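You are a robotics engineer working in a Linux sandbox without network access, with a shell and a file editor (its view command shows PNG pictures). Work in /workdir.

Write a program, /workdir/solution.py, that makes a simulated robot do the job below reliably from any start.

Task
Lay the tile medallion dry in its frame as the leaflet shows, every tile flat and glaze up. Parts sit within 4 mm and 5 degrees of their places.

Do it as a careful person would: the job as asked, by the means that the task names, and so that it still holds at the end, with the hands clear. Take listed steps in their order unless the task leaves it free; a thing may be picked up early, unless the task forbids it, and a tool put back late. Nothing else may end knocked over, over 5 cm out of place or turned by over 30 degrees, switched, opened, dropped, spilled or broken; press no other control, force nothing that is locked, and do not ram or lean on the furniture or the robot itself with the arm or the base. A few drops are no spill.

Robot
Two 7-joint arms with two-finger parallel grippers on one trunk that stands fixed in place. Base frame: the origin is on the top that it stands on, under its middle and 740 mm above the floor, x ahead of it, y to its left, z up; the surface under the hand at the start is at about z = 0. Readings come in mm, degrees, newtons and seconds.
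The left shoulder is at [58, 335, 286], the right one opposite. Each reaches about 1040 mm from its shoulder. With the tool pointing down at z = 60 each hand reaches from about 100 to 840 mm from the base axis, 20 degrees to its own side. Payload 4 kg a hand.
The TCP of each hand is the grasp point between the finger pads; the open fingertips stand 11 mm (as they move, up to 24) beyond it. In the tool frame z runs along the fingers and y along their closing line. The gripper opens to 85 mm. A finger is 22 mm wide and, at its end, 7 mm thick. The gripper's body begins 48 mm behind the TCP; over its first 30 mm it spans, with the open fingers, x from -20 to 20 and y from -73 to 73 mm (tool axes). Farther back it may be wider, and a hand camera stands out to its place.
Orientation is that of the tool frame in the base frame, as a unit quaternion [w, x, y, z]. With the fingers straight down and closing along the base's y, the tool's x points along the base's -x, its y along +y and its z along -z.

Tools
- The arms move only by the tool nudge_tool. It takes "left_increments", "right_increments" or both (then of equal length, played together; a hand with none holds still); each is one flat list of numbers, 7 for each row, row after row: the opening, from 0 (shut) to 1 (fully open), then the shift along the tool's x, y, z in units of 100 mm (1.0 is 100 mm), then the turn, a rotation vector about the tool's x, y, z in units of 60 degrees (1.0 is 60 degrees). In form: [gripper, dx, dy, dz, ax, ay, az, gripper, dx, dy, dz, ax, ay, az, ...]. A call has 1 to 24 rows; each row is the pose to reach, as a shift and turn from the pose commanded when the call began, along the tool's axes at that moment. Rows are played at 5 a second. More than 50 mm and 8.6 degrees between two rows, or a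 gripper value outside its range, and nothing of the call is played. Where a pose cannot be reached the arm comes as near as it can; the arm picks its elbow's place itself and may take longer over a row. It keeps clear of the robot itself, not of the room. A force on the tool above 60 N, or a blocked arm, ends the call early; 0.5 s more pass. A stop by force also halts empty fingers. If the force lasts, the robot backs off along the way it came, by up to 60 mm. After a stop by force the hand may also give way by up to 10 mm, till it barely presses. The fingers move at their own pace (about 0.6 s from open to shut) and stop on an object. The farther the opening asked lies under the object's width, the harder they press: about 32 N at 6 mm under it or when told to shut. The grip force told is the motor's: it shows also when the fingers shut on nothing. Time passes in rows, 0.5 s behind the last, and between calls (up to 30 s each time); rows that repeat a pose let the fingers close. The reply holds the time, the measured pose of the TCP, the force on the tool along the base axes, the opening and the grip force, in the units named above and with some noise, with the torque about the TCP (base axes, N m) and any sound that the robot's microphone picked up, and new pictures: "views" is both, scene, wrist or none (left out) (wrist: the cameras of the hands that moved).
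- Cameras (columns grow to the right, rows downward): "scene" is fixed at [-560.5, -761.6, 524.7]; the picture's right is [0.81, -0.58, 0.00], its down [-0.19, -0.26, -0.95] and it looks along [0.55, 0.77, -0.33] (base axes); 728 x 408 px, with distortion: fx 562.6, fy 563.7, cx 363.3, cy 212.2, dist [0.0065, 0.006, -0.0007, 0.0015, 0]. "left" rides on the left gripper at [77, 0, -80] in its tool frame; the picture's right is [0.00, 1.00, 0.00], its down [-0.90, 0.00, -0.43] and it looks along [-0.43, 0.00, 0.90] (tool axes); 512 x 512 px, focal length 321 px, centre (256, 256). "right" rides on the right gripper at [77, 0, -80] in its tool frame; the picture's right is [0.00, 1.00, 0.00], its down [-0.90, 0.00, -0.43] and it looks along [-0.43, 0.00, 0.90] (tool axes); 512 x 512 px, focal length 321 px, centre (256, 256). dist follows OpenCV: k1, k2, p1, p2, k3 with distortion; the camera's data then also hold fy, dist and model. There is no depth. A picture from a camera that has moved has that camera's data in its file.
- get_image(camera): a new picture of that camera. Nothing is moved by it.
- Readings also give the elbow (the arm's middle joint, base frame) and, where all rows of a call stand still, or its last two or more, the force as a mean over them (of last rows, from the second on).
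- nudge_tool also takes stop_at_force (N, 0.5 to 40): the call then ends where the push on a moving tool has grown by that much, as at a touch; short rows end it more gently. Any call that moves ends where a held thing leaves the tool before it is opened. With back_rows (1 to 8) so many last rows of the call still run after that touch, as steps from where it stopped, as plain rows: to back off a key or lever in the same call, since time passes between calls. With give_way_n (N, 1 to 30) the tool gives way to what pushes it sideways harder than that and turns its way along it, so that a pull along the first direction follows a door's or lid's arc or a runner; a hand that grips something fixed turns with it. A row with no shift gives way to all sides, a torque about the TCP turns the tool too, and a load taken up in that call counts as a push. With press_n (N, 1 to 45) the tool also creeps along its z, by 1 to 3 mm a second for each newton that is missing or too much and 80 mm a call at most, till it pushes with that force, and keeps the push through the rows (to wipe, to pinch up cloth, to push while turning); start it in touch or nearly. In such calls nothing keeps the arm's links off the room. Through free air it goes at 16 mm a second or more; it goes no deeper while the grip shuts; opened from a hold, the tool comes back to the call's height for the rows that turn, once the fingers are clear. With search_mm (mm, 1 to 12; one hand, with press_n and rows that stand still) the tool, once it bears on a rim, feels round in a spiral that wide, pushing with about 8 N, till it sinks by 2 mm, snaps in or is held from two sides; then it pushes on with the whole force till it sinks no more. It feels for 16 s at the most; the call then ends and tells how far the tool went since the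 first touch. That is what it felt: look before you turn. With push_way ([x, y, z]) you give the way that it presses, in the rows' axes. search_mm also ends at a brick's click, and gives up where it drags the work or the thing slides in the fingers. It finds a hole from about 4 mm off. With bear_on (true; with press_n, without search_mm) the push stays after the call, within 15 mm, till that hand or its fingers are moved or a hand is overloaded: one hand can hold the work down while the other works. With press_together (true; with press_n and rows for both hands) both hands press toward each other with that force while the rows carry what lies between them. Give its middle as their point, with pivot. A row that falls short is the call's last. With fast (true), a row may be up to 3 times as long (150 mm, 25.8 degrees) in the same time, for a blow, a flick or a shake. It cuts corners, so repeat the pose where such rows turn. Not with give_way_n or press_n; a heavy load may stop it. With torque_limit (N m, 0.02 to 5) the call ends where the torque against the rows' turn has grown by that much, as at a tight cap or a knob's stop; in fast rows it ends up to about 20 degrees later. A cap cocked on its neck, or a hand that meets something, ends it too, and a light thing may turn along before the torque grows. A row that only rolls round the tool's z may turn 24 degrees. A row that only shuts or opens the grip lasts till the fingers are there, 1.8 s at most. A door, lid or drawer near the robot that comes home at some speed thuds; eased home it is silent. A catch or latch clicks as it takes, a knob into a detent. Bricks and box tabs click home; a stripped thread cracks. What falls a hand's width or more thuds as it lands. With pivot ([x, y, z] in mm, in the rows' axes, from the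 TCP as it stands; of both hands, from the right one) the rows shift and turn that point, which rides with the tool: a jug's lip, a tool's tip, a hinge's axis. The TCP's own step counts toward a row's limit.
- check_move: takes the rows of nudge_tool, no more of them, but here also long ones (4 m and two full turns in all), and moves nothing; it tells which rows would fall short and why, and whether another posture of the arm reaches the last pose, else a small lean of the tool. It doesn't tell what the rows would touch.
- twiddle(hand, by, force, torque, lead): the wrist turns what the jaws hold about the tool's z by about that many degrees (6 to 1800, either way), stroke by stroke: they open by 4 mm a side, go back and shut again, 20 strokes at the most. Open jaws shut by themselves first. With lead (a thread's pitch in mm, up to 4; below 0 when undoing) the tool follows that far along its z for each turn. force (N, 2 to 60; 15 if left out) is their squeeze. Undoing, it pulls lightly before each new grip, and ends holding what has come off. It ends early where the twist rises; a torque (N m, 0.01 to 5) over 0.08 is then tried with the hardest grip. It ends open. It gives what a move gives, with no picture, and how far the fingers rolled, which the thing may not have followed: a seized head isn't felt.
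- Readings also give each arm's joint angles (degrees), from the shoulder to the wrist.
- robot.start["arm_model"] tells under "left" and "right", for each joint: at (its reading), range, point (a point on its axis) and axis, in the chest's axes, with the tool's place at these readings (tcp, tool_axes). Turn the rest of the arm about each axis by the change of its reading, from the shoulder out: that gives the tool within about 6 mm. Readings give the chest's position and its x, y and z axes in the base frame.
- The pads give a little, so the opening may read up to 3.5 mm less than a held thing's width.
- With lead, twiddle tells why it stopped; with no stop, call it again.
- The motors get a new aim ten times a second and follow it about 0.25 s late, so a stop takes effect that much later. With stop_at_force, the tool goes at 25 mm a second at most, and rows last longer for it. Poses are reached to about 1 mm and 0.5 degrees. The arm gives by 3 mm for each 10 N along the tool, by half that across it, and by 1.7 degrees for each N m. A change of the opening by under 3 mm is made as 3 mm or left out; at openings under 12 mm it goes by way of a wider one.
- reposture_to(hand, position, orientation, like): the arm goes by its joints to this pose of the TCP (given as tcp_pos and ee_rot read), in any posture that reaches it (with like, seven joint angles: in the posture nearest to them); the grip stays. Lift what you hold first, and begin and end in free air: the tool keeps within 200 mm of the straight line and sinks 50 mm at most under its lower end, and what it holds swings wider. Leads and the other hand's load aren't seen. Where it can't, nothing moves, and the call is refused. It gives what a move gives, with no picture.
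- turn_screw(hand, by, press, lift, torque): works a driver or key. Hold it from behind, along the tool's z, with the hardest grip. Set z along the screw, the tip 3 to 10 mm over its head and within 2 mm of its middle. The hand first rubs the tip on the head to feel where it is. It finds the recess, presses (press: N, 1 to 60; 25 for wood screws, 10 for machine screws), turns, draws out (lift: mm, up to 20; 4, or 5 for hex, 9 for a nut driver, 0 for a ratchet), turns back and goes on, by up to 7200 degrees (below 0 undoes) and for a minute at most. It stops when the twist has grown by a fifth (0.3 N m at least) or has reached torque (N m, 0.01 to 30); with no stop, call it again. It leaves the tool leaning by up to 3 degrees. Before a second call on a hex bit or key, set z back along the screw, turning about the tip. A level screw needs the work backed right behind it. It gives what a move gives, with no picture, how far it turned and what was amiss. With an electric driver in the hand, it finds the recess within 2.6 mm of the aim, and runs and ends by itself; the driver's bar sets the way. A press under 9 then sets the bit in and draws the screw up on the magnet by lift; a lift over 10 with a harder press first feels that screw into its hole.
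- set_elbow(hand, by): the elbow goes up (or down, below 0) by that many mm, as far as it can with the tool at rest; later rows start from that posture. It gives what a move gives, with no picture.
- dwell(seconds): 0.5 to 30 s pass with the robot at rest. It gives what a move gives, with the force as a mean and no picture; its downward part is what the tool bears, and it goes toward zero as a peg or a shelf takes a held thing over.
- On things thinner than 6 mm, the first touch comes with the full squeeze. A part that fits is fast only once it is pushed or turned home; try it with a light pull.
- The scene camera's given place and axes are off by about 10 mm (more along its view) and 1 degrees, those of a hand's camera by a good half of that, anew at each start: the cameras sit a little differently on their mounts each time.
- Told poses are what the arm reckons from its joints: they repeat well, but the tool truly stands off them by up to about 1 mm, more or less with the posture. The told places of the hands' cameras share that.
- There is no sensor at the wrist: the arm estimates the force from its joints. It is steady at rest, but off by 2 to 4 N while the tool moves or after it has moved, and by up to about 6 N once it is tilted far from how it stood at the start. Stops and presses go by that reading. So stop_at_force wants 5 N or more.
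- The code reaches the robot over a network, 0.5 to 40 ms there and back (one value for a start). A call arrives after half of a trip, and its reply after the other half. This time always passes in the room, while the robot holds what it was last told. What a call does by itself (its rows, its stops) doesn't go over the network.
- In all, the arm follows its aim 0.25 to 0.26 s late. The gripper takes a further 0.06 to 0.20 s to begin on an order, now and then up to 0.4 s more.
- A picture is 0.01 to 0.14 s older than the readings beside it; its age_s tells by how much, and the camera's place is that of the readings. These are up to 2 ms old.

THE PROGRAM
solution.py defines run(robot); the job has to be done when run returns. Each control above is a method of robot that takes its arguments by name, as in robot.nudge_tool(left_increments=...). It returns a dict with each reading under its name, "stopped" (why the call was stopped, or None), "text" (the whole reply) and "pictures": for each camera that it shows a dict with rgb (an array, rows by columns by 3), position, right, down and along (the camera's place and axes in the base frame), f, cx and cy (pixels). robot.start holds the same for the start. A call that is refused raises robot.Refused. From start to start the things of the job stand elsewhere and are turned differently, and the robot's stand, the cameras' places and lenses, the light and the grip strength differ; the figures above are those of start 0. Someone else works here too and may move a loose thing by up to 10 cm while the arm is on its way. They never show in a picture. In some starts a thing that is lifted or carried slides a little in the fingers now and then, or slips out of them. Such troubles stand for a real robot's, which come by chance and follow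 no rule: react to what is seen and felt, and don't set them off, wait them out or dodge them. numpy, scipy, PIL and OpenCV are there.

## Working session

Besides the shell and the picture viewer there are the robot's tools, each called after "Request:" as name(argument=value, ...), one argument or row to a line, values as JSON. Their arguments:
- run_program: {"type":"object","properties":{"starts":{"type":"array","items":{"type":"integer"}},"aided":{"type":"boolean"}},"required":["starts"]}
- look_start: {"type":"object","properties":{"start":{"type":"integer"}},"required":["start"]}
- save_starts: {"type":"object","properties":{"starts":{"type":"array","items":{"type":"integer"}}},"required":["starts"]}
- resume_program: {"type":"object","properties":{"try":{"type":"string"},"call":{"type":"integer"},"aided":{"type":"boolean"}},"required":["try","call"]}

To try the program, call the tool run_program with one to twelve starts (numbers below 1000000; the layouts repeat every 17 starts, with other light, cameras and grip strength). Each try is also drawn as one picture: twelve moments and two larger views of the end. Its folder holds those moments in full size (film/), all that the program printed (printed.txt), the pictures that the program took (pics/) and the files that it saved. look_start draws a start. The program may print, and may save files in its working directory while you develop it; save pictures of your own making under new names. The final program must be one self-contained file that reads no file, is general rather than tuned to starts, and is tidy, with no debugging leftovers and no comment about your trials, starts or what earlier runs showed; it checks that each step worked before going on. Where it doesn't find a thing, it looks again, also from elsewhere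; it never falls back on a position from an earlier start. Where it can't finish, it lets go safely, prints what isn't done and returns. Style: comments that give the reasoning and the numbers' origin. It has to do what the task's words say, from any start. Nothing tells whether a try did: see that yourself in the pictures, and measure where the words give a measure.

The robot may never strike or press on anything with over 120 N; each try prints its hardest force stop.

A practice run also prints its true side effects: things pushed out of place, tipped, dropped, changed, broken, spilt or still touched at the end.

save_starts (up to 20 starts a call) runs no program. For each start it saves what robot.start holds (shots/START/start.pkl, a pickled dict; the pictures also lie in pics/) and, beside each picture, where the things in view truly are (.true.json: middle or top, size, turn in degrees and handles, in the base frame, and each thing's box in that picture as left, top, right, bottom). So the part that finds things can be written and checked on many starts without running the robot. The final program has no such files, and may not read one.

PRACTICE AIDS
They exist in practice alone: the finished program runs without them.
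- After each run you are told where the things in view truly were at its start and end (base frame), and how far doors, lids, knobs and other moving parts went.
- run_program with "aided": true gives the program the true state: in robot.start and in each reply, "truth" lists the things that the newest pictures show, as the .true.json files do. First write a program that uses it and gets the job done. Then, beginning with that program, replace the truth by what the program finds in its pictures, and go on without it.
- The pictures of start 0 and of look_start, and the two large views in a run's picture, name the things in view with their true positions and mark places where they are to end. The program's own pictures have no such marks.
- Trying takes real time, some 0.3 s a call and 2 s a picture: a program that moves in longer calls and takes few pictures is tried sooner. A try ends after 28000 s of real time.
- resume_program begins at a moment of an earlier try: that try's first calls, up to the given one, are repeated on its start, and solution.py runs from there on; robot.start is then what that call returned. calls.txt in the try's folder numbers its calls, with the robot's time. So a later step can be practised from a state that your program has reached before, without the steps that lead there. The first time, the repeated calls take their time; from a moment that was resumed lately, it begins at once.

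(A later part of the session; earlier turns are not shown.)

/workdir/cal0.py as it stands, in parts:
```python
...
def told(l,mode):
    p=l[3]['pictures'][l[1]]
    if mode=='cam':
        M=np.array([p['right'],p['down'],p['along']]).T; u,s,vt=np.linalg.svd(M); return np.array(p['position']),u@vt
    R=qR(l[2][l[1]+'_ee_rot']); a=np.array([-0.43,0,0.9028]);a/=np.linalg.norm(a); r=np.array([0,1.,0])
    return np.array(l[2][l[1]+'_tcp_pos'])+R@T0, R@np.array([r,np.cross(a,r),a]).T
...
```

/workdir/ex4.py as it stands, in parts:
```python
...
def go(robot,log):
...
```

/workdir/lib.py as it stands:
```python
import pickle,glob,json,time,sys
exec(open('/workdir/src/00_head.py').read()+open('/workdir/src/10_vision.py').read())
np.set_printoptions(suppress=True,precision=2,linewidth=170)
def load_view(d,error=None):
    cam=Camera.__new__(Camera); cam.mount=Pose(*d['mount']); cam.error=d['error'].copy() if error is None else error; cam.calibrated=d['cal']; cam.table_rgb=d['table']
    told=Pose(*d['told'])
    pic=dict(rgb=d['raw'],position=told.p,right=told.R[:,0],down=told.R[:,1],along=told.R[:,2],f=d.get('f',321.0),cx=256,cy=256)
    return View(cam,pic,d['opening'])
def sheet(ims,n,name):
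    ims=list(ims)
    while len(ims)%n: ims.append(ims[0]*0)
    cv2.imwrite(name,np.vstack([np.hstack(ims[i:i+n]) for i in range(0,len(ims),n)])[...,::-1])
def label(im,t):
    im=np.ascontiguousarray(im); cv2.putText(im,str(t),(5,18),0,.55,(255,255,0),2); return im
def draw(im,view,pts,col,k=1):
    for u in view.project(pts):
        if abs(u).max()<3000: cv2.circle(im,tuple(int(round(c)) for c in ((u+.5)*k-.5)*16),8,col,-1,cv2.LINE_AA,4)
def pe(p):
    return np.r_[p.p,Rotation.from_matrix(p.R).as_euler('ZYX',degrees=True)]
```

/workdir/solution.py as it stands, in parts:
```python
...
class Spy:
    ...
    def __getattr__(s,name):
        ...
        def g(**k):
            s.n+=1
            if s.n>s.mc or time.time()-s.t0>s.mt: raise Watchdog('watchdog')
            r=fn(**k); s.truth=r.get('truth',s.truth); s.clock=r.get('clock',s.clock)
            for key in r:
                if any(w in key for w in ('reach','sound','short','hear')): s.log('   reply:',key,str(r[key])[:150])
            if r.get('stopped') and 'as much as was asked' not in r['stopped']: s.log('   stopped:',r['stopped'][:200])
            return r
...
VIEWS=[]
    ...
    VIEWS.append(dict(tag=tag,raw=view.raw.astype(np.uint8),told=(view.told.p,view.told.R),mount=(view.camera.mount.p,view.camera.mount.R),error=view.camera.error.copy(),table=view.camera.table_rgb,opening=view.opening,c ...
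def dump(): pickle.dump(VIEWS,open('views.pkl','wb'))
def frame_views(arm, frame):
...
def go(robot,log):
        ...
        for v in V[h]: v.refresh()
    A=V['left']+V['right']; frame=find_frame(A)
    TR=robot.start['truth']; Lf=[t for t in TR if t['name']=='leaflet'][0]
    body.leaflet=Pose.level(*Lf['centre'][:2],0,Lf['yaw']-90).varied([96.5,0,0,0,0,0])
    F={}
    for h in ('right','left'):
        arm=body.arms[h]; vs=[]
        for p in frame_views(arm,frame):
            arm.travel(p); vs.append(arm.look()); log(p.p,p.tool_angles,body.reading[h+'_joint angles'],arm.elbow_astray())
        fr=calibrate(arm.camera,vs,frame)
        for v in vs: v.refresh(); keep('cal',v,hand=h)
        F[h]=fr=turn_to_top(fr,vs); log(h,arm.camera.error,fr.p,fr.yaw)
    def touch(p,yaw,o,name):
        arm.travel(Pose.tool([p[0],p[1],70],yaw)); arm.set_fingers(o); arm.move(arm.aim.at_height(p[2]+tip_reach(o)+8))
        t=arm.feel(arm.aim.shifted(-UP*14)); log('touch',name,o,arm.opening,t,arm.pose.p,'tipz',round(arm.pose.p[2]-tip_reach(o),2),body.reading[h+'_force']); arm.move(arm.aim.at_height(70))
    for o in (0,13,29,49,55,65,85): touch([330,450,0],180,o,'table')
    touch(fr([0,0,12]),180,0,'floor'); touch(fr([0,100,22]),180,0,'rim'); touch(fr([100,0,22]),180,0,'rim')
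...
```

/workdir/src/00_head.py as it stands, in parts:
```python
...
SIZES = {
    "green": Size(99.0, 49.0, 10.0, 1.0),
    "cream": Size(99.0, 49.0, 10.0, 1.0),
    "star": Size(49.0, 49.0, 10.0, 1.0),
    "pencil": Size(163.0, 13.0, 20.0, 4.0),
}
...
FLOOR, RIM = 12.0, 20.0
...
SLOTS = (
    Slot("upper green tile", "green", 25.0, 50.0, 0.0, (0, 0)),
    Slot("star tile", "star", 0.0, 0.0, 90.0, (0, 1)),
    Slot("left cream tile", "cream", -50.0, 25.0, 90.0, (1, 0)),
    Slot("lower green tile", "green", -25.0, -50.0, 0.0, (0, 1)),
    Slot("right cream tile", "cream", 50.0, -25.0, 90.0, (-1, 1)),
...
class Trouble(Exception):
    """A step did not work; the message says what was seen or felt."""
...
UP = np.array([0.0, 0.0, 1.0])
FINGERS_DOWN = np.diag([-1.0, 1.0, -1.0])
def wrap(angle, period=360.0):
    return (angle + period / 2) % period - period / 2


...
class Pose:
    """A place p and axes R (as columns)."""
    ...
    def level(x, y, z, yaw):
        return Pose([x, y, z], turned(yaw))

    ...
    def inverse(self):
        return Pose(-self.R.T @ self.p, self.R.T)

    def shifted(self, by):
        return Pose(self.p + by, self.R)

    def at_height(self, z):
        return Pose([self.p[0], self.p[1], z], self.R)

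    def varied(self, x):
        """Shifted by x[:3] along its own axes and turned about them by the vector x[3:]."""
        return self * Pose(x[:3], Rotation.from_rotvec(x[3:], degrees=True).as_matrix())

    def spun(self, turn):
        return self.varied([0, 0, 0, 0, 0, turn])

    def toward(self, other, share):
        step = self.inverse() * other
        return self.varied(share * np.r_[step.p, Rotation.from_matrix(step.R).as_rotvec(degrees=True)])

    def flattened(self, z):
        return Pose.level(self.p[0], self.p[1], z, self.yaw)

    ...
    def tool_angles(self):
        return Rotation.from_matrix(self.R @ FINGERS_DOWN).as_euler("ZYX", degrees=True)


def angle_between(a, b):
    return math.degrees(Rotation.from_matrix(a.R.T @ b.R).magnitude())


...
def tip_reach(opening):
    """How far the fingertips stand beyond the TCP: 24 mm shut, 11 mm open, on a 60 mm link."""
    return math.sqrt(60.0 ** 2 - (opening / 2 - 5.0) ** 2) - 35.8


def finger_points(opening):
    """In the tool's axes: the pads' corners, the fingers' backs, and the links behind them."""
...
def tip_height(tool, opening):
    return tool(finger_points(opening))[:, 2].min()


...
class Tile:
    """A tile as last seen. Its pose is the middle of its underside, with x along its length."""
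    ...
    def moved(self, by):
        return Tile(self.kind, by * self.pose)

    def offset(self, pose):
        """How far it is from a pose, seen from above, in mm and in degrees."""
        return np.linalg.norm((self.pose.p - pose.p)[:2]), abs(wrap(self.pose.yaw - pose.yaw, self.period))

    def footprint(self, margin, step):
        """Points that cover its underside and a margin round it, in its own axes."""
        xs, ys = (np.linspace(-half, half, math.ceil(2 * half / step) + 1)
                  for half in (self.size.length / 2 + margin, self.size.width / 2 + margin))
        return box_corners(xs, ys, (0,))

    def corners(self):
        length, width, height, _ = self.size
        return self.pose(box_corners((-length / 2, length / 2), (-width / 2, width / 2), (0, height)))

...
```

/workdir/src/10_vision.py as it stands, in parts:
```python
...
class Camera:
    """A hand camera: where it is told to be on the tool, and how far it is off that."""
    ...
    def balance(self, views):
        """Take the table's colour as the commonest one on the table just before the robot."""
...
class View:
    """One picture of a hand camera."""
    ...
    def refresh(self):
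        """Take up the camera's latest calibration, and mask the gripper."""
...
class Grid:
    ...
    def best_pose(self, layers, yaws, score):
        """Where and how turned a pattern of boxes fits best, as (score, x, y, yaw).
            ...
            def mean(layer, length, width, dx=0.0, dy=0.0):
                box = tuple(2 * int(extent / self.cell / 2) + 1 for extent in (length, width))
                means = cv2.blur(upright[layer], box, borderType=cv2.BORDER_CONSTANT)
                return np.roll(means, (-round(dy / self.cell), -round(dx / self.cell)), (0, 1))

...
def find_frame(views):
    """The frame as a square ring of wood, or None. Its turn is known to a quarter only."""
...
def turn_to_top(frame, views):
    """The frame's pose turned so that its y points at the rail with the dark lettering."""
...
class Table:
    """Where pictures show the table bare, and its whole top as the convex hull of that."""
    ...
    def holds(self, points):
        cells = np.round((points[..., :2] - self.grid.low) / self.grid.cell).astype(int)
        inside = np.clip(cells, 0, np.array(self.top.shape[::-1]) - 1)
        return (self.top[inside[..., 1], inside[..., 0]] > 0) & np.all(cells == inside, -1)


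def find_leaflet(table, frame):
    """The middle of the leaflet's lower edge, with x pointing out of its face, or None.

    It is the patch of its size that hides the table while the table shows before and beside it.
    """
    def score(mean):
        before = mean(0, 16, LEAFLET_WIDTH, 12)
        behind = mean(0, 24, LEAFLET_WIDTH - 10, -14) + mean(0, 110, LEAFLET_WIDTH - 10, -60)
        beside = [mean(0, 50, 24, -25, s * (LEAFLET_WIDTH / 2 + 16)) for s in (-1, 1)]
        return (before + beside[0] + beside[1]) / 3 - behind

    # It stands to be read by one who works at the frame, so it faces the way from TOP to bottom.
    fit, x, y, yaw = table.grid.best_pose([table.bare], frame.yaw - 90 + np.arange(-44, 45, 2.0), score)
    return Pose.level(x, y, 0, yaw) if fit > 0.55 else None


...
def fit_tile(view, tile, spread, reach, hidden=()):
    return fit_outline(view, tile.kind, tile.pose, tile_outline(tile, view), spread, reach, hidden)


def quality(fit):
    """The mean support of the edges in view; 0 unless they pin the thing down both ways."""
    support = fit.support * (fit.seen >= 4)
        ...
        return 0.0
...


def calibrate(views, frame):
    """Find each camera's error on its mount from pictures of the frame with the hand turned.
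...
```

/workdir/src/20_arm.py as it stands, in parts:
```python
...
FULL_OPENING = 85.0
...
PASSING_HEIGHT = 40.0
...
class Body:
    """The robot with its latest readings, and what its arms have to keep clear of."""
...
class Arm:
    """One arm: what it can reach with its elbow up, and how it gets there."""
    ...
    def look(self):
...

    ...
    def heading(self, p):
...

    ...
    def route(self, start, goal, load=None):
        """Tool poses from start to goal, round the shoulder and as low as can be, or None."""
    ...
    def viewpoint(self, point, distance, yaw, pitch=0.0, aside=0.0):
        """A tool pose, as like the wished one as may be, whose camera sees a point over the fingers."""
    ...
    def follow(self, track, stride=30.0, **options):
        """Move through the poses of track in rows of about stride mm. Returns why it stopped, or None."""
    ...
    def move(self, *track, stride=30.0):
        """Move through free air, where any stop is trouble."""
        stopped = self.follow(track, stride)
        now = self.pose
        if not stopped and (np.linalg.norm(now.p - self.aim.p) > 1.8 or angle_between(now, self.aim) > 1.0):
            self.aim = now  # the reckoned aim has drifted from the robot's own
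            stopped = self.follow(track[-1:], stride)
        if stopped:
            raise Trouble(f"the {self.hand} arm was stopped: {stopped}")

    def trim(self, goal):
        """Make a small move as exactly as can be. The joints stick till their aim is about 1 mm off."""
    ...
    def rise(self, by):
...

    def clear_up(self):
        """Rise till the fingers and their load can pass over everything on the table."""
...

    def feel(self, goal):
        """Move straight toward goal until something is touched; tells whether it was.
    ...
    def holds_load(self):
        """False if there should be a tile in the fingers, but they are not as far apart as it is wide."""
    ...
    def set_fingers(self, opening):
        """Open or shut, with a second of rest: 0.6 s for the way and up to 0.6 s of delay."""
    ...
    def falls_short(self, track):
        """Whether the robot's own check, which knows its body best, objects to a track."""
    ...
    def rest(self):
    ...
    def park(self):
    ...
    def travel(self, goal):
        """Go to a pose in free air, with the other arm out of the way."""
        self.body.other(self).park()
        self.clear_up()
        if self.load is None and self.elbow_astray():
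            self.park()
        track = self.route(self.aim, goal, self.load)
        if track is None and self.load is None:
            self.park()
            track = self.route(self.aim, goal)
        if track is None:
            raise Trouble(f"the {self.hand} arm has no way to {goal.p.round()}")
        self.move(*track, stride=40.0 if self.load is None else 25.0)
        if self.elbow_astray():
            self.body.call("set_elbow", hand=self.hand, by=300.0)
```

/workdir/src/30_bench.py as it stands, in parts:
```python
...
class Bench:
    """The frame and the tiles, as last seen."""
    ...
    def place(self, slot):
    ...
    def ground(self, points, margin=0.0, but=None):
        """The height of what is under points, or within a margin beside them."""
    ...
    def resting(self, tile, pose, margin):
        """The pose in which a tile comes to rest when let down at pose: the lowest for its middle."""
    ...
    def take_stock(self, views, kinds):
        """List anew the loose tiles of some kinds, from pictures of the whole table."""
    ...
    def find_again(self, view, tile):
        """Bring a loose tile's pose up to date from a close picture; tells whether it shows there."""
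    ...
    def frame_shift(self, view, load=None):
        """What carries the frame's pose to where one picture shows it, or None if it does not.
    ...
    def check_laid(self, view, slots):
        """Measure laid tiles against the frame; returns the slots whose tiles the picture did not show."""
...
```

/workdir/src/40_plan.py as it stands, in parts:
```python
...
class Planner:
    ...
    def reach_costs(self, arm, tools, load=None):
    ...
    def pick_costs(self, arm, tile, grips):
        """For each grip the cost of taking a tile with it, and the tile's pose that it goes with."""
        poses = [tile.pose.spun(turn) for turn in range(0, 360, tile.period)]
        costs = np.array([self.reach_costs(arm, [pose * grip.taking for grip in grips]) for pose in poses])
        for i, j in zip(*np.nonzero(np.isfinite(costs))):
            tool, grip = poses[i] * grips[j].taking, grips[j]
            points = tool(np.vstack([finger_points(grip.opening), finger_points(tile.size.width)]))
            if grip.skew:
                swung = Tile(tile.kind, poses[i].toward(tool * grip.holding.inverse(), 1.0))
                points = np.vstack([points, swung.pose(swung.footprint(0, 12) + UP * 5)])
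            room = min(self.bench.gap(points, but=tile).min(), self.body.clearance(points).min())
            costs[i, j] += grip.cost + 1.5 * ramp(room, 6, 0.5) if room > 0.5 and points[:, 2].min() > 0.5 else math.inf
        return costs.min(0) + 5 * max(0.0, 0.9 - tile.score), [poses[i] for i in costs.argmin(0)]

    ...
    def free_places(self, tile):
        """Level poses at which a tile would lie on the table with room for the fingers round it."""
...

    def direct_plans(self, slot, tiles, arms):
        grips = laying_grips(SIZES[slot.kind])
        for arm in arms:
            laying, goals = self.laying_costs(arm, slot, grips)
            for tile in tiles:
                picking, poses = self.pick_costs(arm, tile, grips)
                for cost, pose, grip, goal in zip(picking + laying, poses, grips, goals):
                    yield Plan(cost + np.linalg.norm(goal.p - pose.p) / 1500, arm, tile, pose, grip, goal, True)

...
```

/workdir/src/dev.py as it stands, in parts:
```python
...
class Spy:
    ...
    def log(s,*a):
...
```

```bash
cd /workdir; cat > src/50_job.py <<'E'
# ---------------------------------------------------------------------------------------------
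# The job
# ---------------------------------------------------------------------------------------------

# Places from which each hand looks over the table: heading, radius and pitch for Arm.overlook.
OVERLOOKS = ((50, 330, 12), (-8, 600, 25), (-5, 330, 5), (-55, 320, 0))
OTHER_OVERLOOKS = ((85, 300, 0), (25, 520, 20), (15, 280, -10), (-35, 480, 15), (-75, 260, -10))

# How far off its place, in mm and degrees, a tile is set right, and how far it may stay if that
# does not help. The task allows 4 mm and 5 degrees; the rest is for the error of measuring.
NEAT, TOLERABLE = (2.0, 2.0), (3.2, 4.0)
ATTEMPTS = 10


class Job:
    def __init__(self, robot):
        self.body = Body(robot)
        self.arms = list(self.body.arms.values())
        self.bench = self.planner = None

    # ----- getting to know the table

    def look_over(self, overlooks):
        views = []
        for arm in self.arms:
            arm.park()
        for arm in self.arms:
            for overlook in overlooks:
                try:
                    arm.swing(arm.overlook(*overlook))
                except Trouble as trouble:
                    print("One view is left out:", trouble)
                    continue
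                views.append(arm.look())
            arm.swing(arm.rest)
        return views

    def frame_views(self, arm, frame, distance):
        """Pictures of the frame with the hand turned, and with the frame on either side in them."""
        views = []
        for roll, aside in ((-100, 0.22), (-100, -0.22), (-10, 0.25), (10, -0.25), (100, 0.22), (100, -0.22)):
            pose = arm.viewpoint(frame.p + UP * RIM, distance, arm.heading(frame.p) + 180 + roll, aside=aside)
            if pose is not None and arm.route(arm.aim, pose):
                arm.travel(pose)
                views.append(arm.look())
        return views

    def survey(self):
        for arm in self.arms:  # the leaflet's place is not known yet, so get above it first
            arm.rise(arm.rest.p[2] - 20 - arm.aim.p[2])
        for arm in self.arms:
            arm.swing(arm.rest)
        views = []
        for overlooks in (OVERLOOKS, OTHER_OVERLOOKS):
            views += self.look_over(overlooks)
            for arm in self.arms:
                arm.camera.balance([view for view in views if view.camera is arm.camera])
            for view in views:
                view.refresh()
            frame = find_frame(views)
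            self.body.table = Table(views)
            if frame is not None:
                self.body.leaflet = find_leaflet(self.body.table, frame)
            if self.body.leaflet is not None:
                break
        else:
            raise Trouble("the frame or the leaflet is not to be seen")

        close = []
        for distance in (290, 340):
            close += [view for arm in self.arms for view in self.frame_views(arm, frame, distance)]
            exact = calibrate(close, frame)
            for view in views + close:
                view.refresh()
            exact = exact and turn_to_top(exact, close)
            if exact:
                break
        else:
            raise Trouble("the frame's edges or its TOP mark could not be made out")

        self.body.table = Table(views + close)
        self.body.leaflet = find_leaflet(self.body.table, exact) or self.body.leaflet
        self.bench = Bench(self.body, exact)
        self.planner = Planner(self.body, self.bench)
        self.bench.take_stock(views + close, SIZES)
        if len(self.bench.loose) < len(SLOTS):  # one that is not on the list might be knocked
            self.bench.take_stock(views + close + self.look_over(OTHER_OVERLOOKS), SIZES)

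    def look_at(self, arm, pose):
        arm.asked_opening = FULL_OPENING
        if pose is None:
            raise Trouble(f"the {arm.hand} arm has no place to look from")
        arm.travel(pose)
        if arm.opening < FULL_OPENING - 2:
            arm.set_fingers(FULL_OPENING)
        return arm.look()

    def inspect(self, arm, tile, tool):
        """Look closely at a loose tile, as like tool as may be; it may have been moved."""
        yaw, pitch, _ = tool.tool_angles
        for distance, turn in ((200, 0), (330, 0), (260, 80)):
            view = self.look_at(arm, arm.viewpoint(tile.pose.p + UP * 10, distance, yaw + turn, pitch))
            if self.bench.find_again(view, tile):
                return
        self.bench.loose.remove(tile)
        self.bench.mirages.append(tile)
        raise Trouble(f"no {tile.kind} tile shows near {tile.pose.p[:2].round()}")

    # ----- taking up and putting down

    def pick(self, plan):
        arm, tile, grip = plan.arm, plan.tile, plan.grip

        def over(tool):
            return tool.shifted(UP * (tile.corners()[:, 2].max() + 12 - tip_height(tool, grip.opening)))

        arm.asked_opening = grip.opening
        arm.travel(over(plan.pose * grip.taking))
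        arm.set_fingers(grip.opening)
        tile.pose = plan.pose
        fit = fit_tile(arm.look(), tile, LYING, 4.0)
        if quality(fit) < 0.55:
            raise Trouble(f"the {tile.kind} tile is no longer where it was seen")
        tile.pose = fit.pose
        tool = tile.pose * grip.taking
        if arm.falls_short([over(tool), tool]):
            raise Trouble(f"the {arm.hand} arm cannot get down to the {tile.kind} tile")
        arm.trim(over(tool))

        # The grip is only a few millimetres deep, so feel for the surface that the tile lies on.
        deepest = tool.shifted(UP * (tile.pose.p[2] - tip_height(tool, grip.opening)))
        if tile.pose.tilt < 1 and self.bench.gap(deepest(finger_points(grip.opening)) + UP * 3, but=tile).min() > 2:
            if arm.feel(deepest.shifted(-UP * 3)):
                error = tip_height(arm.pose, arm.opening) - tile.pose.p[2]
                if error > 3:
                    raise Trouble(f"the fingers met something {error:.0f} mm too high")
                tool = tool.shifted(UP * error)
        elif arm.feel(tool) and arm.pose.p[2] > tool.p[2] + 1.5:
            raise Trouble(f"the fingers met something beside the {tile.kind} tile")
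        arm.trim(tool)

        # 6 mm under its width gives the full squeeze. Openings under 12 mm go by way of a wider one.
        width = tile.size.width
        arm.set_fingers(width - 8 if width > 20 else 0)
        if not width - 3 < arm.opening < (grip.opening - 5 if grip.skew else width + 2.5):
            raise Trouble(f"the fingers shut to {arm.opening:.0f} mm on the {tile.kind} tile")
        landed = arm.pose.inverse()(tool.p) * [1, 0, 1]
        arm.load = Tile(tile.kind, grip.holding.inverse().shifted(landed))
        self.bench.loose.remove(tile)
        arm.clear_up()

    def measure_load(self, arm, view):
        """See how the tile sits in the fingers: it can slide along the pads and swing between them."""
        load = arm.load
        if not arm.holds_load():
            raise Trouble(f"the {load.kind} tile has slipped out")
        # The pads centre it. A wall tile's crisp edges also show what the camera is still off by.
        aside, spin = (0.05, 0.05) if load.kind == "pencil" else (0.6, 0.6)
        fit = fit_tile(view, load.moved(view.tool), (3, aside, 0.3, 0.05, 0.3, spin), 4.0)
        if quality(fit) < 0.75 or fit.support[0::2][fit.seen[0::2] >= 4].min(initial=1) < 0.5:
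            tips = Pose([0, 0, tip_reach(arm.opening)], np.eye(3))
            starts = [view.tool * tips.varied([along, 0, down, 0, swing, 0]) * tips.inverse()
                      for swing in (0, 5, -5, 12, -12, 20, -20) for along in (0, 7, -7) for down in (0, 3)]
            fits = [fit_tile(view, load.moved(start), (4, aside, 1.5, 0.05, 4, spin), 4.0) for start in starts]
            fit = max([fit] + fits, key=lambda fit: round(quality(fit), 1))
            if quality(fit) < 0.45:
                raise Trouble(f"the {load.kind} tile does not show in the fingers as it should")
        load.pose = view.tool.inverse() * fit.pose

    def let_go(self, arm):
        """Open just enough to clear the tile, and go up."""
        tile = arm.load.moved(arm.pose)
        arm.set_fingers(arm.opening + 7)
        arm.load = None
        arm.rise(40)
        return tile

    def put_down(self, arm, goal):
        tool = goal * arm.load.pose.inverse()
        arm.travel(tool.shifted(UP * PASSING_HEIGHT))
        arm.feel(tool.shifted(-UP * 4))
        if not arm.holds_load():
            raise Trouble(f"the {arm.load.kind} tile has slipped out")
        tile = self.let_go(arm)
        tile.pose = tile.pose.flattened(0)
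        self.bench.loose.append(tile)
        return tile

    def steer(self, arm, goal):
        """Bring the held tile over goal. Returns what carries poses into this arm's reckoning there."""
        under = self.bench.ground(goal(arm.load.footprint(4, 5))).max()
        arm.clear_up()
        if np.linalg.norm((arm.aim(arm.load.pose.p) - goal.p)[:2]) > 10:
            arm.travel(goal.at_height(PASSING_HEIGHT) * arm.load.pose.inverse())
        for height in (PASSING_HEIGHT, max(under, RIM) + 4):
            view = arm.look()
            self.measure_load(arm, view)
            shift = self.bench.frame_shift(view, arm.load)
            if shift is None:
                raise Trouble("the frame does not show under the held tile")
            arm.trim(shift * goal.at_height(height) * arm.load.pose.inverse())
        return shift

    def lay_wall_tile(self, arm, slot, goal):
        """Lower it 3 mm clear of its neighbours, slide it up to them, and let go.

        Beside a neighbour one finger has to stay above that, so the tile sinks its last 6 mm alone.
        """
        clear = self.bench.frame.R @ [*slot.home, 0] * -3.0
        shift = self.steer(arm, goal.shifted(clear))
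        tool = goal * arm.load.pose.inverse()
        tips = tool(np.vstack([finger_points(arm.opening), finger_points(arm.opening + 7)]))
        under = self.bench.ground(tips, margin=1.0)
        lift = max(0.0, np.max(under + 1.0 - tips[:, 2]))
        tool = shift * tool.shifted(UP * lift)
        touched = arm.feel(tool.shifted(clear - UP * (0 if lift else 2.5)))
        early = arm.pose.p[2] - tool.p[2]
        if not arm.holds_load() or early > 2.2:
            raise Trouble(f"the {slot.name} stopped {early:.0f} mm too high")
        arm.trim(tool.shifted(UP * (early + 0.7 if touched else 0)))

    def lay_pencil_tile(self, arm, slot, goal):
        """Set it on the rails at its corner, slide it in off them, and lower it into its slot.

        The wall tiles stand 2 mm over the rails, so sliding in pushes back any that is in the way.
        """
        corner = self.bench.frame.R @ [*slot.home, 0]
        along = goal.R[:, 0] * (corner @ goal.R[:, 0])
        out = corner - along
        onto = 3.5 * out + 2.0 * along
        for inward, back in ((0.6, 0.5), (1.3, 1.3), (0.0, 1.0), (1.3, 0.0)):
            tool = self.steer(arm, goal.shifted(onto)) * goal * arm.load.pose.inverse()
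            arm.feel(tool.shifted(onto + UP * (RIM - FLOOR - 3)))
            on_rail = arm.pose.p[2] - tool.p[2]
            if not arm.holds_load() or on_rail > RIM - FLOOR + 6:
                raise Trouble(f"the {slot.name} stopped {on_rail:.0f} mm over the floor")
            entry = -inward * out - back * along
            arm.trim(tool.shifted(entry + UP * (on_rail + 0.4)))
            arm.feel(tool.shifted(entry - UP * 2.5))
            if not arm.holds_load():
                raise Trouble(f"the {slot.name} has slipped out")
            seated = arm.pose.p[2] - tool.p[2]
            if seated < 2 or on_rail - seated > RIM - FLOOR - 1.5:
                arm.trim(tool.shifted(0.4 * corner + UP * (seated + 0.3)))
                return
            print(f"The {slot.name} stands {seated:.0f} mm high; trying again.")
        raise Trouble(f"the {slot.name} does not go into its slot")

    def carry_in(self, plan, slot):
        arm = plan.arm
        self.measure_load(arm, arm.look())
        (self.lay_pencil_tile if slot.kind == "pencil" else self.lay_wall_tile)(arm, slot, plan.goal)
        if not arm.holds_load():
            raise Trouble(f"the {slot.name} has slipped out")
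        self.let_go(arm)
        self.bench.laid[slot] = Tile(slot.kind, plan.goal)
        if self.bench.check_laid(arm.look(), [slot]):
            self.review([slot])

    def recover(self):
        """After trouble: put down what is still held, and get the fingers clear."""
        for arm in self.arms:
            if arm.load is not None and arm.holds_load():
                try:
                    arm.clear_up()
                    self.put_down(arm, self.planner.place_to_spare(arm))
                except Trouble as trouble:
                    print("Putting the tile down:", trouble)
                    if arm.holds_load():
                        arm.feel(arm.aim.shifted(-UP * (arm.aim(arm.load.corners())[:, 2].min() + 2)))
            if arm.load is not None:
                tile = self.let_go(arm)
                tile.pose = self.bench.resting(tile, tile.pose, -2.0)
                self.bench.loose.append(tile)
            elif arm.opening > arm.asked_opening + 3:  # shut on something that it was not meant to hold
                arm.set_fingers(min(arm.opening + 10, FULL_OPENING))
            arm.clear_up()

    # ----- checking and setting right

    def off_place(self, slot, limits):
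        return np.any(np.greater(self.bench.laid[slot].offset(self.bench.place(slot)), limits))

    def review(self, slots):
        """Measure laid tiles from above; those that do not show in their places count as loose."""
        middle = self.bench.frame.p
        arm = min(self.arms, key=lambda arm: abs(np.linalg.norm((middle - arm.shoulder)[:2]) - 480))
        for turn in (0, 70, -70):
            if slots:
                view = self.look_at(arm, arm.viewpoint(middle + UP * RIM, 230, arm.heading(middle) + 180 + turn))
                slots = self.bench.check_laid(view, slots)
        for slot in slots:
            print(f"The {slot.name} does not show flat in its place.")
            self.bench.loose.append(self.bench.laid.pop(slot))

    def drag(self, tile, goal):
        """Slide a wall tile toward goal under two fingertips, where they have no room to grip it."""
        opening = max(tile.size.length - 49, 0.0)
        tips = Pose([0, 0, tile.size.height + tip_reach(opening)], FINGERS_DOWN)
        tools = [tile.pose.flattened(tile.pose.p[2]).spun(90 + turn) * tips for turn in range(0, 360, tile.period)]
        choices = [(arm, tool, cost) for arm in self.arms for tool, cost in zip(tools, self.planner.reach_costs(arm, tools))]
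        arm, tool, cost = min(choices, key=lambda choice: choice[2])
        if math.isinf(cost):
            raise Trouble(f"no hand can press on the {tile.kind} tile")
        arm.asked_opening = opening
        arm.travel(tool.shifted(UP * 20))
        arm.set_fingers(opening)
        if not arm.feel(tool.shifted(-UP * 4)):
            raise Trouble(f"no {tile.kind} tile is felt under the fingers")
        # 2.5 mm of the arm's give make 8 N. The arm and the pads yield 1 mm before the tile follows.
        arm.follow([arm.aim.shifted(-UP * 2.5)])
        way = (goal.p - tile.pose.p) * [1, 1, 0]
        turn = wrap(goal.yaw - tile.pose.yaw, tile.period)
        arm.follow([arm.aim.shifted(way * (1 + 1 / max(np.linalg.norm(way), 1))).spun(-turn)], 3.0)
        arm.rise(45)
        arm.set_fingers(FULL_OPENING)
        tile.pose = Pose.level(*goal.p, tile.pose.yaw + turn)
        return arm

    def set_right(self, slot):
        """Drag a laid wall tile onto its place; a pencil tile that is off is taken up again."""
        for _ in range(0 if slot.kind == "pencil" else 4):
            if slot in self.bench.laid and self.off_place(slot, NEAT):
                arm = self.drag(self.bench.laid[slot], self.bench.place(slot))
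                if self.bench.check_laid(arm.look(), [slot]):
                    self.review([slot])
        if slot in self.bench.laid and self.off_place(slot, TOLERABLE):
            self.bench.loose.append(self.bench.laid.pop(slot))
            raise Trouble(f"the {slot.name} is off its place")

    # ----- one tile after the other

    def advance(self, slot):
        """Bring a tile into a slot, or one stage nearer to it."""
        bench, planner = self.bench, self.planner
        if not any(tile.kind == slot.kind for tile in bench.loose):
            bench.take_stock(self.look_over(OVERLOOKS + OTHER_OVERLOOKS), [slot.kind])
        tiles = [tile for tile in bench.loose if tile.kind == slot.kind]
        plan = planner.plan(slot, tiles, self.arms)
        if plan is None:
            raise Trouble(f"no {slot.kind} tile is found within reach")
        for _ in range(2):  # the close look may show that the other hand is the better one
            arm = plan.arm
            self.inspect(arm, plan.tile, plan.pose * plan.grip.taking)
            plan = planner.plan(slot, [plan.tile], self.arms)
            if plan is None:
                raise Trouble(f"the {slot.kind} tile lies out of reach")
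            if plan.arm is arm:
                break
        try:
            self.pick(plan)
        except Trouble:
            planner.failed.append((plan.arm, plan.pose * plan.grip.taking))
            raise
        if plan.final:
            self.carry_in(plan, slot)
        else:
            self.put_down(plan.arm, plan.goal)

    def lay(self, slot):
        for _ in range(ATTEMPTS):
            try:
                if slot not in self.bench.laid:
                    self.advance(slot)
                if slot in self.bench.laid:
                    self.set_right(slot)
                if slot in self.bench.laid:
                    return
            except Trouble as trouble:
                print(f"At the {slot.name}: {trouble}.")
                self.recover()
        raise Trouble(f"the {slot.name} could not be laid")

    def undone(self):
        return [slot for slot in SLOTS
                if self.bench is None or slot not in self.bench.laid or self.off_place(slot, TOLERABLE)]

    def work(self):
        self.survey()
        for _ in range(3):
            for slot in self.undone():
                self.lay(slot)
            self.review(list(self.bench.laid))
            if not self.undone():
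                return


def run(robot):
    job = Job(robot)
    try:
        job.work()
    except Trouble as trouble:
        print("Giving up:", trouble)
    for arm in job.arms:
        try:
            if arm.load is not None:
                job.recover()
            arm.park()
        except Trouble as trouble:
            print("While clearing the hands:", trouble)
    if job.undone():
        print("Not done:", ", ".join(slot.name for slot in job.undone()))
    else:
        print("All nine tiles lie in their places.")
E
python3 - <<'E'
s=open('/workdir/src/40_plan.py').read()
s=s.replace('''    def direct_plans(self''','''    def place_to_spare(self, arm):
        """The nearest free place to which an arm can bring the tile that it holds."""
        held = arm.load.moved(arm.aim)
        places = self.free_places(held)
        tools = [place * arm.load.pose.inverse() for place in places]
        costs = (self.reach_costs(arm, tools) if places else np.zeros(0)) + [
            np.linalg.norm(place.p - held.pose.p) / 200 + angle_between(place, held.pose) / 90 for place in places]
        for i in np.argsort(costs)[:20]:
            if np.isfinite(costs[i]) and arm.route(arm.aim, tools[i].shifted(UP * PASSING_HEIGHT), arm.load):
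                return places[i]
        raise Trouble("there is no free place within reach")

    def direct_plans(self''')
s=s.replace("swung = Tile(tile.kind, poses[i].toward(tool * grip.holding.inverse(), 1.0))","swung = Tile(tile.kind, tool * grip.holding.inverse())")
open('/workdir/src/40_plan.py','w').write(s)
s=open('/workdir/src/10_vision.py').read()
s=s.replace('''    # It stands to be read by one who works at the frame, so it faces the way from TOP to bottom.
    fit, x, y, yaw = table.grid.best_pose([table.bare], frame.yaw - 90 + np.arange(-44, 45, 2.0), score)
''','''    # It stands to be read by one who works at the frame, so it faces the frame.
    fit, x, y, yaw = table.grid.best_pose([table.bare], np.arange(0, 360, 2.0), score)
''').replace('''        return (before + beside[0] + beside[1]) / 3 - behind
''','''        frame_before = cv2.dilate(mean(1, 400, 300, 260), None) > 0
        return ((before + beside[0] + beside[1]) / 3 - behind) * frame_before
''').replace('''    # It stands to be read by one who works at the frame, so it faces the frame.
    fit, x, y, yaw = table.grid.best_pose([table.bare],''','''    # It stands to be read by one who works at the frame, so the frame's middle lies before it.
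    middle = np.linalg.norm(table.grid.xy - frame.p[:2], axis=-1) < 10
    fit, x, y, yaw = table.grid.best_pose([table.bare, middle],''').replace("cv2.dilate(mean(1, 400, 300, 260), None) > 0","mean(1, 400, 300, 300) > 1e-4")
open('/workdir/src/10_vision.py','w').write(s)
E
cat > t_leaf.py <<'E'
exec(open('lib.py').read())
def qR(q): return Rotation.from_quat([q[1],q[2],q[3],q[0]]).as_matrix()
for f in sorted(glob.glob('runs/00[67]_*/log.pkl')):
    st=int(f.split('start')[1].split('/')[0]); t0=time.time()
    T=json.load(open(f'shots/{st%17}/pics/000_scene.true.json'))['things']
    cams={};V={'left':[],'right':[]}
    for tag,h,last,r in pickle.load(open(f,'rb')):
        p=r['pictures'][h]
        if h not in cams: cams[h]=Camera(p,Pose(last[h+'_tcp_pos'],qR(last[h+'_ee_rot'])))
        V[h].append(View(cams[h],p,85))
    for h in V: cams[h].balance(V[h])
    A=V['left']+V['right']
    for v in A: v.refresh()
    fr=find_frame(A); Lf=[t for t in T if t['name']=='leaflet'][0]
    tl=Pose.level(*Lf['centre'][:2],0,Lf['yaw']-90).varied([96.5,0,0,0,0,0])
    lf=find_leaflet(Table(A),fr)
    print(st,'frame in leaflet',tl.inverse()(fr.p)[:2].round(),round(wrap(fr.yaw-tl.yaw,90)),'err',lf and pe(tl.inverse()*lf)[[0,1,3]].round(),round(time.time()-t0,1))
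E
python3 t_leaf.py
```

```text
17 frame in leaflet [261. -32.] 0 err [-11.   4.  -0.] 1.5
18 frame in leaflet [203. -24.] -5 err [-7. -4.  1.] 1.3
19 frame in leaflet [216.  55.] 1 err [-15.  -5.   1.] 1.3
20 frame in leaflet [182. 119.] 5 err [-4. -3. -1.] 1.3
21 frame in leaflet [213.  86.] 1 err [-1. -1.  1.] 1.4
22 frame in leaflet [239.  -5.] -2 err [7. 1. 0.] 1.3
23 frame in leaflet [238. -14.] 3 err [-17.  -0.   1.] 1.3
24 frame in leaflet [245. -30.] 3 err [-0.  4.  1.] 1.4
25 frame in leaflet [253.  61.] -1 err [-9. -3. -1.] 1.3
26 frame in leaflet [242.  -7.] -1 err [-9.  5. -1.] 1.3
27 frame in leaflet [216.  29.] 4 err [-15.   1.   2.] 1.4
28 frame in leaflet [203. -89.] -1 err [-3.  2. -1.] 1.3
29 frame in leaflet [250.  18.] -2 err [ 1. -3.  0.] 1.3
```

```bash
cd /workdir; sed -i 's/mean(1, 400, 300, 300) > 1e-4/mean(1, 400, 440, 320) > 1e-4/' src/10_vision.py; cat > src/dev.py <<'E'


# ----- development harness (not part of the final program)
import pickle, time, sys, traceback, builtins
class Watchdog(BaseException): pass
np.set_printoptions(suppress=True,precision=1,linewidth=170)
LOG=[None]; VIEWS=[]; SPY=[None]
def log(*a):
    s=SPY[0]; builtins.print(f'[{s.n} {s.clock:.0f}s v{len(VIEWS)-1}]',*a,file=LOG[0],flush=True)
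def print(*a):
    log('PRINT',*a); builtins.print(*a)
class Spy:
    def __init__(s, robot, maxcalls=1500, maxtime=1800):
        s._r=robot; s.start=robot.start; s.Refused=robot.Refused; s.n=0; s.t0=time.time(); s.mc=maxcalls; s.mt=maxtime
        s.truth=None; s.clock=0
    def __getattr__(s,name):
        fn=getattr(s._r,name)
        def g(**k):
            s.n+=1
            if s.n>s.mc or time.time()-s.t0>s.mt: raise Watchdog('watchdog')
            r=fn(**k); s.truth=r.get('truth',s.truth); s.clock=r.get('clock',s.clock)
            for key in r:
                if any(w in key for w in ('reach','sound','short','hear')): log('   reply:',key,str(r[key])[:150])
            if name=='set_elbow': log('   set_elbow',r[k['hand']+'_joint angles'])
            if r.get('stopped') and 'as much as was asked' not in r['stopped']: log('   stopped:',r['stopped'][:200])
            return r
        return g
def pe(p): return np.r_[p.p,Rotation.from_matrix(p.R).as_euler('ZYX',degrees=True)]
def true_near(kind,p):
    T=[t for t in SPY[0].truth or [] if kind in t['name']]
    if not T: return ''
    t=min(T,key=lambda t:np.linalg.norm(np.array(t['centre'])-p)); return f"TRUE {t['centre']} y{t['yaw']} t{t['tilt']} z{t['foot_top_z']}"
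def after(cls,name,fn):
    old=getattr(cls,name)
    def new(*a,**k):
        r=old(*a,**k); fn(r,*a,**k); return r
    setattr(cls,name,new)
def before(cls,name,fn):
    old=getattr(cls,name)
    def new(*a,**k):
        fn(*a,**k); return old(*a,**k)
    setattr(cls,name,new)
def tp(t): return (t.kind,t.pose.p,t.pose.R)
JOB=[None]
def keep(view,arm):
    b=JOB[0].bench
    VIEWS.append(dict(tag=sys._getframe(2).f_code.co_name,hand=arm.hand,told=(view.told.p,view.told.R),mount=(view.camera.mount.p,view.camera.mount.R),error=view.camera.error.copy(),table=view.camera.table_rgb,opening=view.opening,cal=view.camera.calibrated,f=view.f,truth=SPY[0].truth,
      load=arm.load and tp(arm.load),frame=b and (b.frame.p,b.frame.R),laid=b and {SLOTS.index(s):tp(t) for s,t in b.laid.items()},loose=b and [tp(t) for t in b.loose]))
after(Arm,'look',keep)
before(Job,'survey',lambda j:JOB.__setitem__(0,j))
after(Job,'survey',lambda r,j:log('survey frame',pe(j.bench.frame)[[0,1,3]],'leaflet',pe(j.body.leaflet)[[0,1,3]],[a.camera.error for a in j.arms],[(t.kind[0],round(t.score,2)) for t in j.bench.loose]))
before(Job,'lay',lambda j,s:log('=====',s.name))
before(Job,'pick',lambda j,p:log('pick',p.arm.hand,f'cost {p.cost:.1f}',pe(p.pose),'grip',p.grip.holding.p[0].round(),p.grip.taking.tool_angles[:2],'final' if p.final else f'relay {pe(p.goal)[[0,1,3]]}',true_near(p.tile.kind,p.pose.p)))
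after(Job,'measure_load',lambda r,j,a,v:log('  load',a.opening,pe(Pose([0,0,-tip_reach(a.opening)],np.eye(3)).shifted(0).__class__([0,0,0],FINGERS_DOWN)*Pose([0,0,-tip_reach(a.opening)],np.eye(3))*a.load.pose),'at',pe(v.tool*a.load.pose),true_near(a.load.kind,v.tool.p)))
after(Bench,'frame_shift',lambda r,b,v,l=None:log('  shift',r and pe(b.frame.inverse()*r*b.frame)))
after(Arm,'feel',lambda r,a,g:log('  feel',r,'left',(a.pose.p-g.p),'tip',round(tip_height(a.pose,a.opening),1),'load',a.load and round(a.pose(a.load.pose.p)[2],1)))
after(Bench,'check_laid',lambda r,b,v,ss:[log('  laid',s.name,'UNSEEN' if s in r else '',(b.frame.inverse()(b.laid[s].pose.p)-[s.u,s.v,0])[:2],round(wrap(b.laid[s].pose.yaw-b.place(s).yaw,90),1),b.laid[s].pose.p[:2],true_near(s.kind,b.laid[s].pose.p)) for s in ss])
before(Job,'drag',lambda j,t,g:log('DRAG',t.offset(g)))
real_run=run
def run(robot):
    LOG[0]=open('out.txt','w'); SPY[0]=Spy(robot)
    try: real_run(SPY[0])
    except BaseException:
        log(traceback.format_exc()); raise
    finally:
        b=JOB[0].bench
        pickle.dump(VIEWS,open('views.pkl','wb')); log('real',round(time.time()-SPY[0].t0))
E
cat > build.sh <<'E'
cd /workdir; cat src/00_head.py src/10_vision.py src/20_arm.py src/30_bench.py src/40_plan.py src/50_job.py "$@" > solution.py; python3 -c "import ast;ast.parse(open('solution.py').read())"; python3 -m pyflakes solution.py 2>/dev/null | head; wc -l solution.py
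E
sh build.sh src/dev.py
```

```text
1745 solution.py
```

Request:
run_program(
  starts=[35],
  aided=true,
)

```text
start 35: the program ran to its end; ended at 675 s after 507 calls; force stops 0; side effects: none; picture: runs/009_start35/film.png
truly, at the start (base frame, mm): blue star tile middle [434.0, -145.0, 5.0], turned 39.0 degrees; green wall tile middle [289.0, 232.0, 5.0], turned 103.0 degrees; brown pencil tile middle [191.0, 480.0, 10.0], turned -175.0 degrees; cream wall tile middle [178.0, -178.0, 5.0], turned 162.0 degrees; brown pencil tile middle [90.0, 159.0, 10.0], turned 100.0 degrees; green wall tile middle [246.0, -277.0, 5.0], turned -4.0 degrees; brown pencil tile middle [264.0, -341.0, 10.0], turned 9.0 degrees; cream wall tile middle [444.0, 333.0, 5.0], turned 38.0 degrees; brown pencil tile middle [397.0, -464.0, 10.0], turned 48.0 degrees; leaflet middle [612.0, 18.0, 133.0], turned -85.0 degrees
truly, at the end (base frame, mm): blue star tile middle [311.0, 10.0, 17.0], turned 90.0 degrees; green wall tile middle [261.0, 34.0, 17.0], turned 90.0 degrees; brown pencil tile middle [310.0, -151.0, 10.0], turned 180.0 degrees; cream wall tile middle [335.0, 60.0, 17.0], turned -180.0 degrees; brown pencil tile middle [392.0, 2.0, 22.0], turned 90.0 degrees; green wall tile middle [360.0, -15.0, 17.0], turned -90.0 degrees; brown pencil tile middle [228.0, 17.0, 22.0], turned 90.0 degrees; cream wall tile middle [286.0, -40.0, 17.0], turned 0.0 degrees; brown pencil tile middle [317.0, 91.0, 22.0], turned 0.0 degrees
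At the right pencil tile: the right pencil tile is off its place.
At the right pencil tile: the frame does not show under the held tile.
At the right pencil tile: the frame does not show under the held tile.
At the right pencil tile: the frame does not show under the held tile.
At the right pencil tile: the frame does not show under the held tile.
At the right pencil tile: the frame does not show under the held tile.
At the right pencil tile: the frame does not show under the held tile.
At the right pencil tile: the frame does not show under the held tile.
At the right pencil tile: the frame does not show under the held tile.
At the right pencil tile: the frame does not show under the held tile.
Giving up: the right pencil tile could not be laid
Not done: right pencil tile
```

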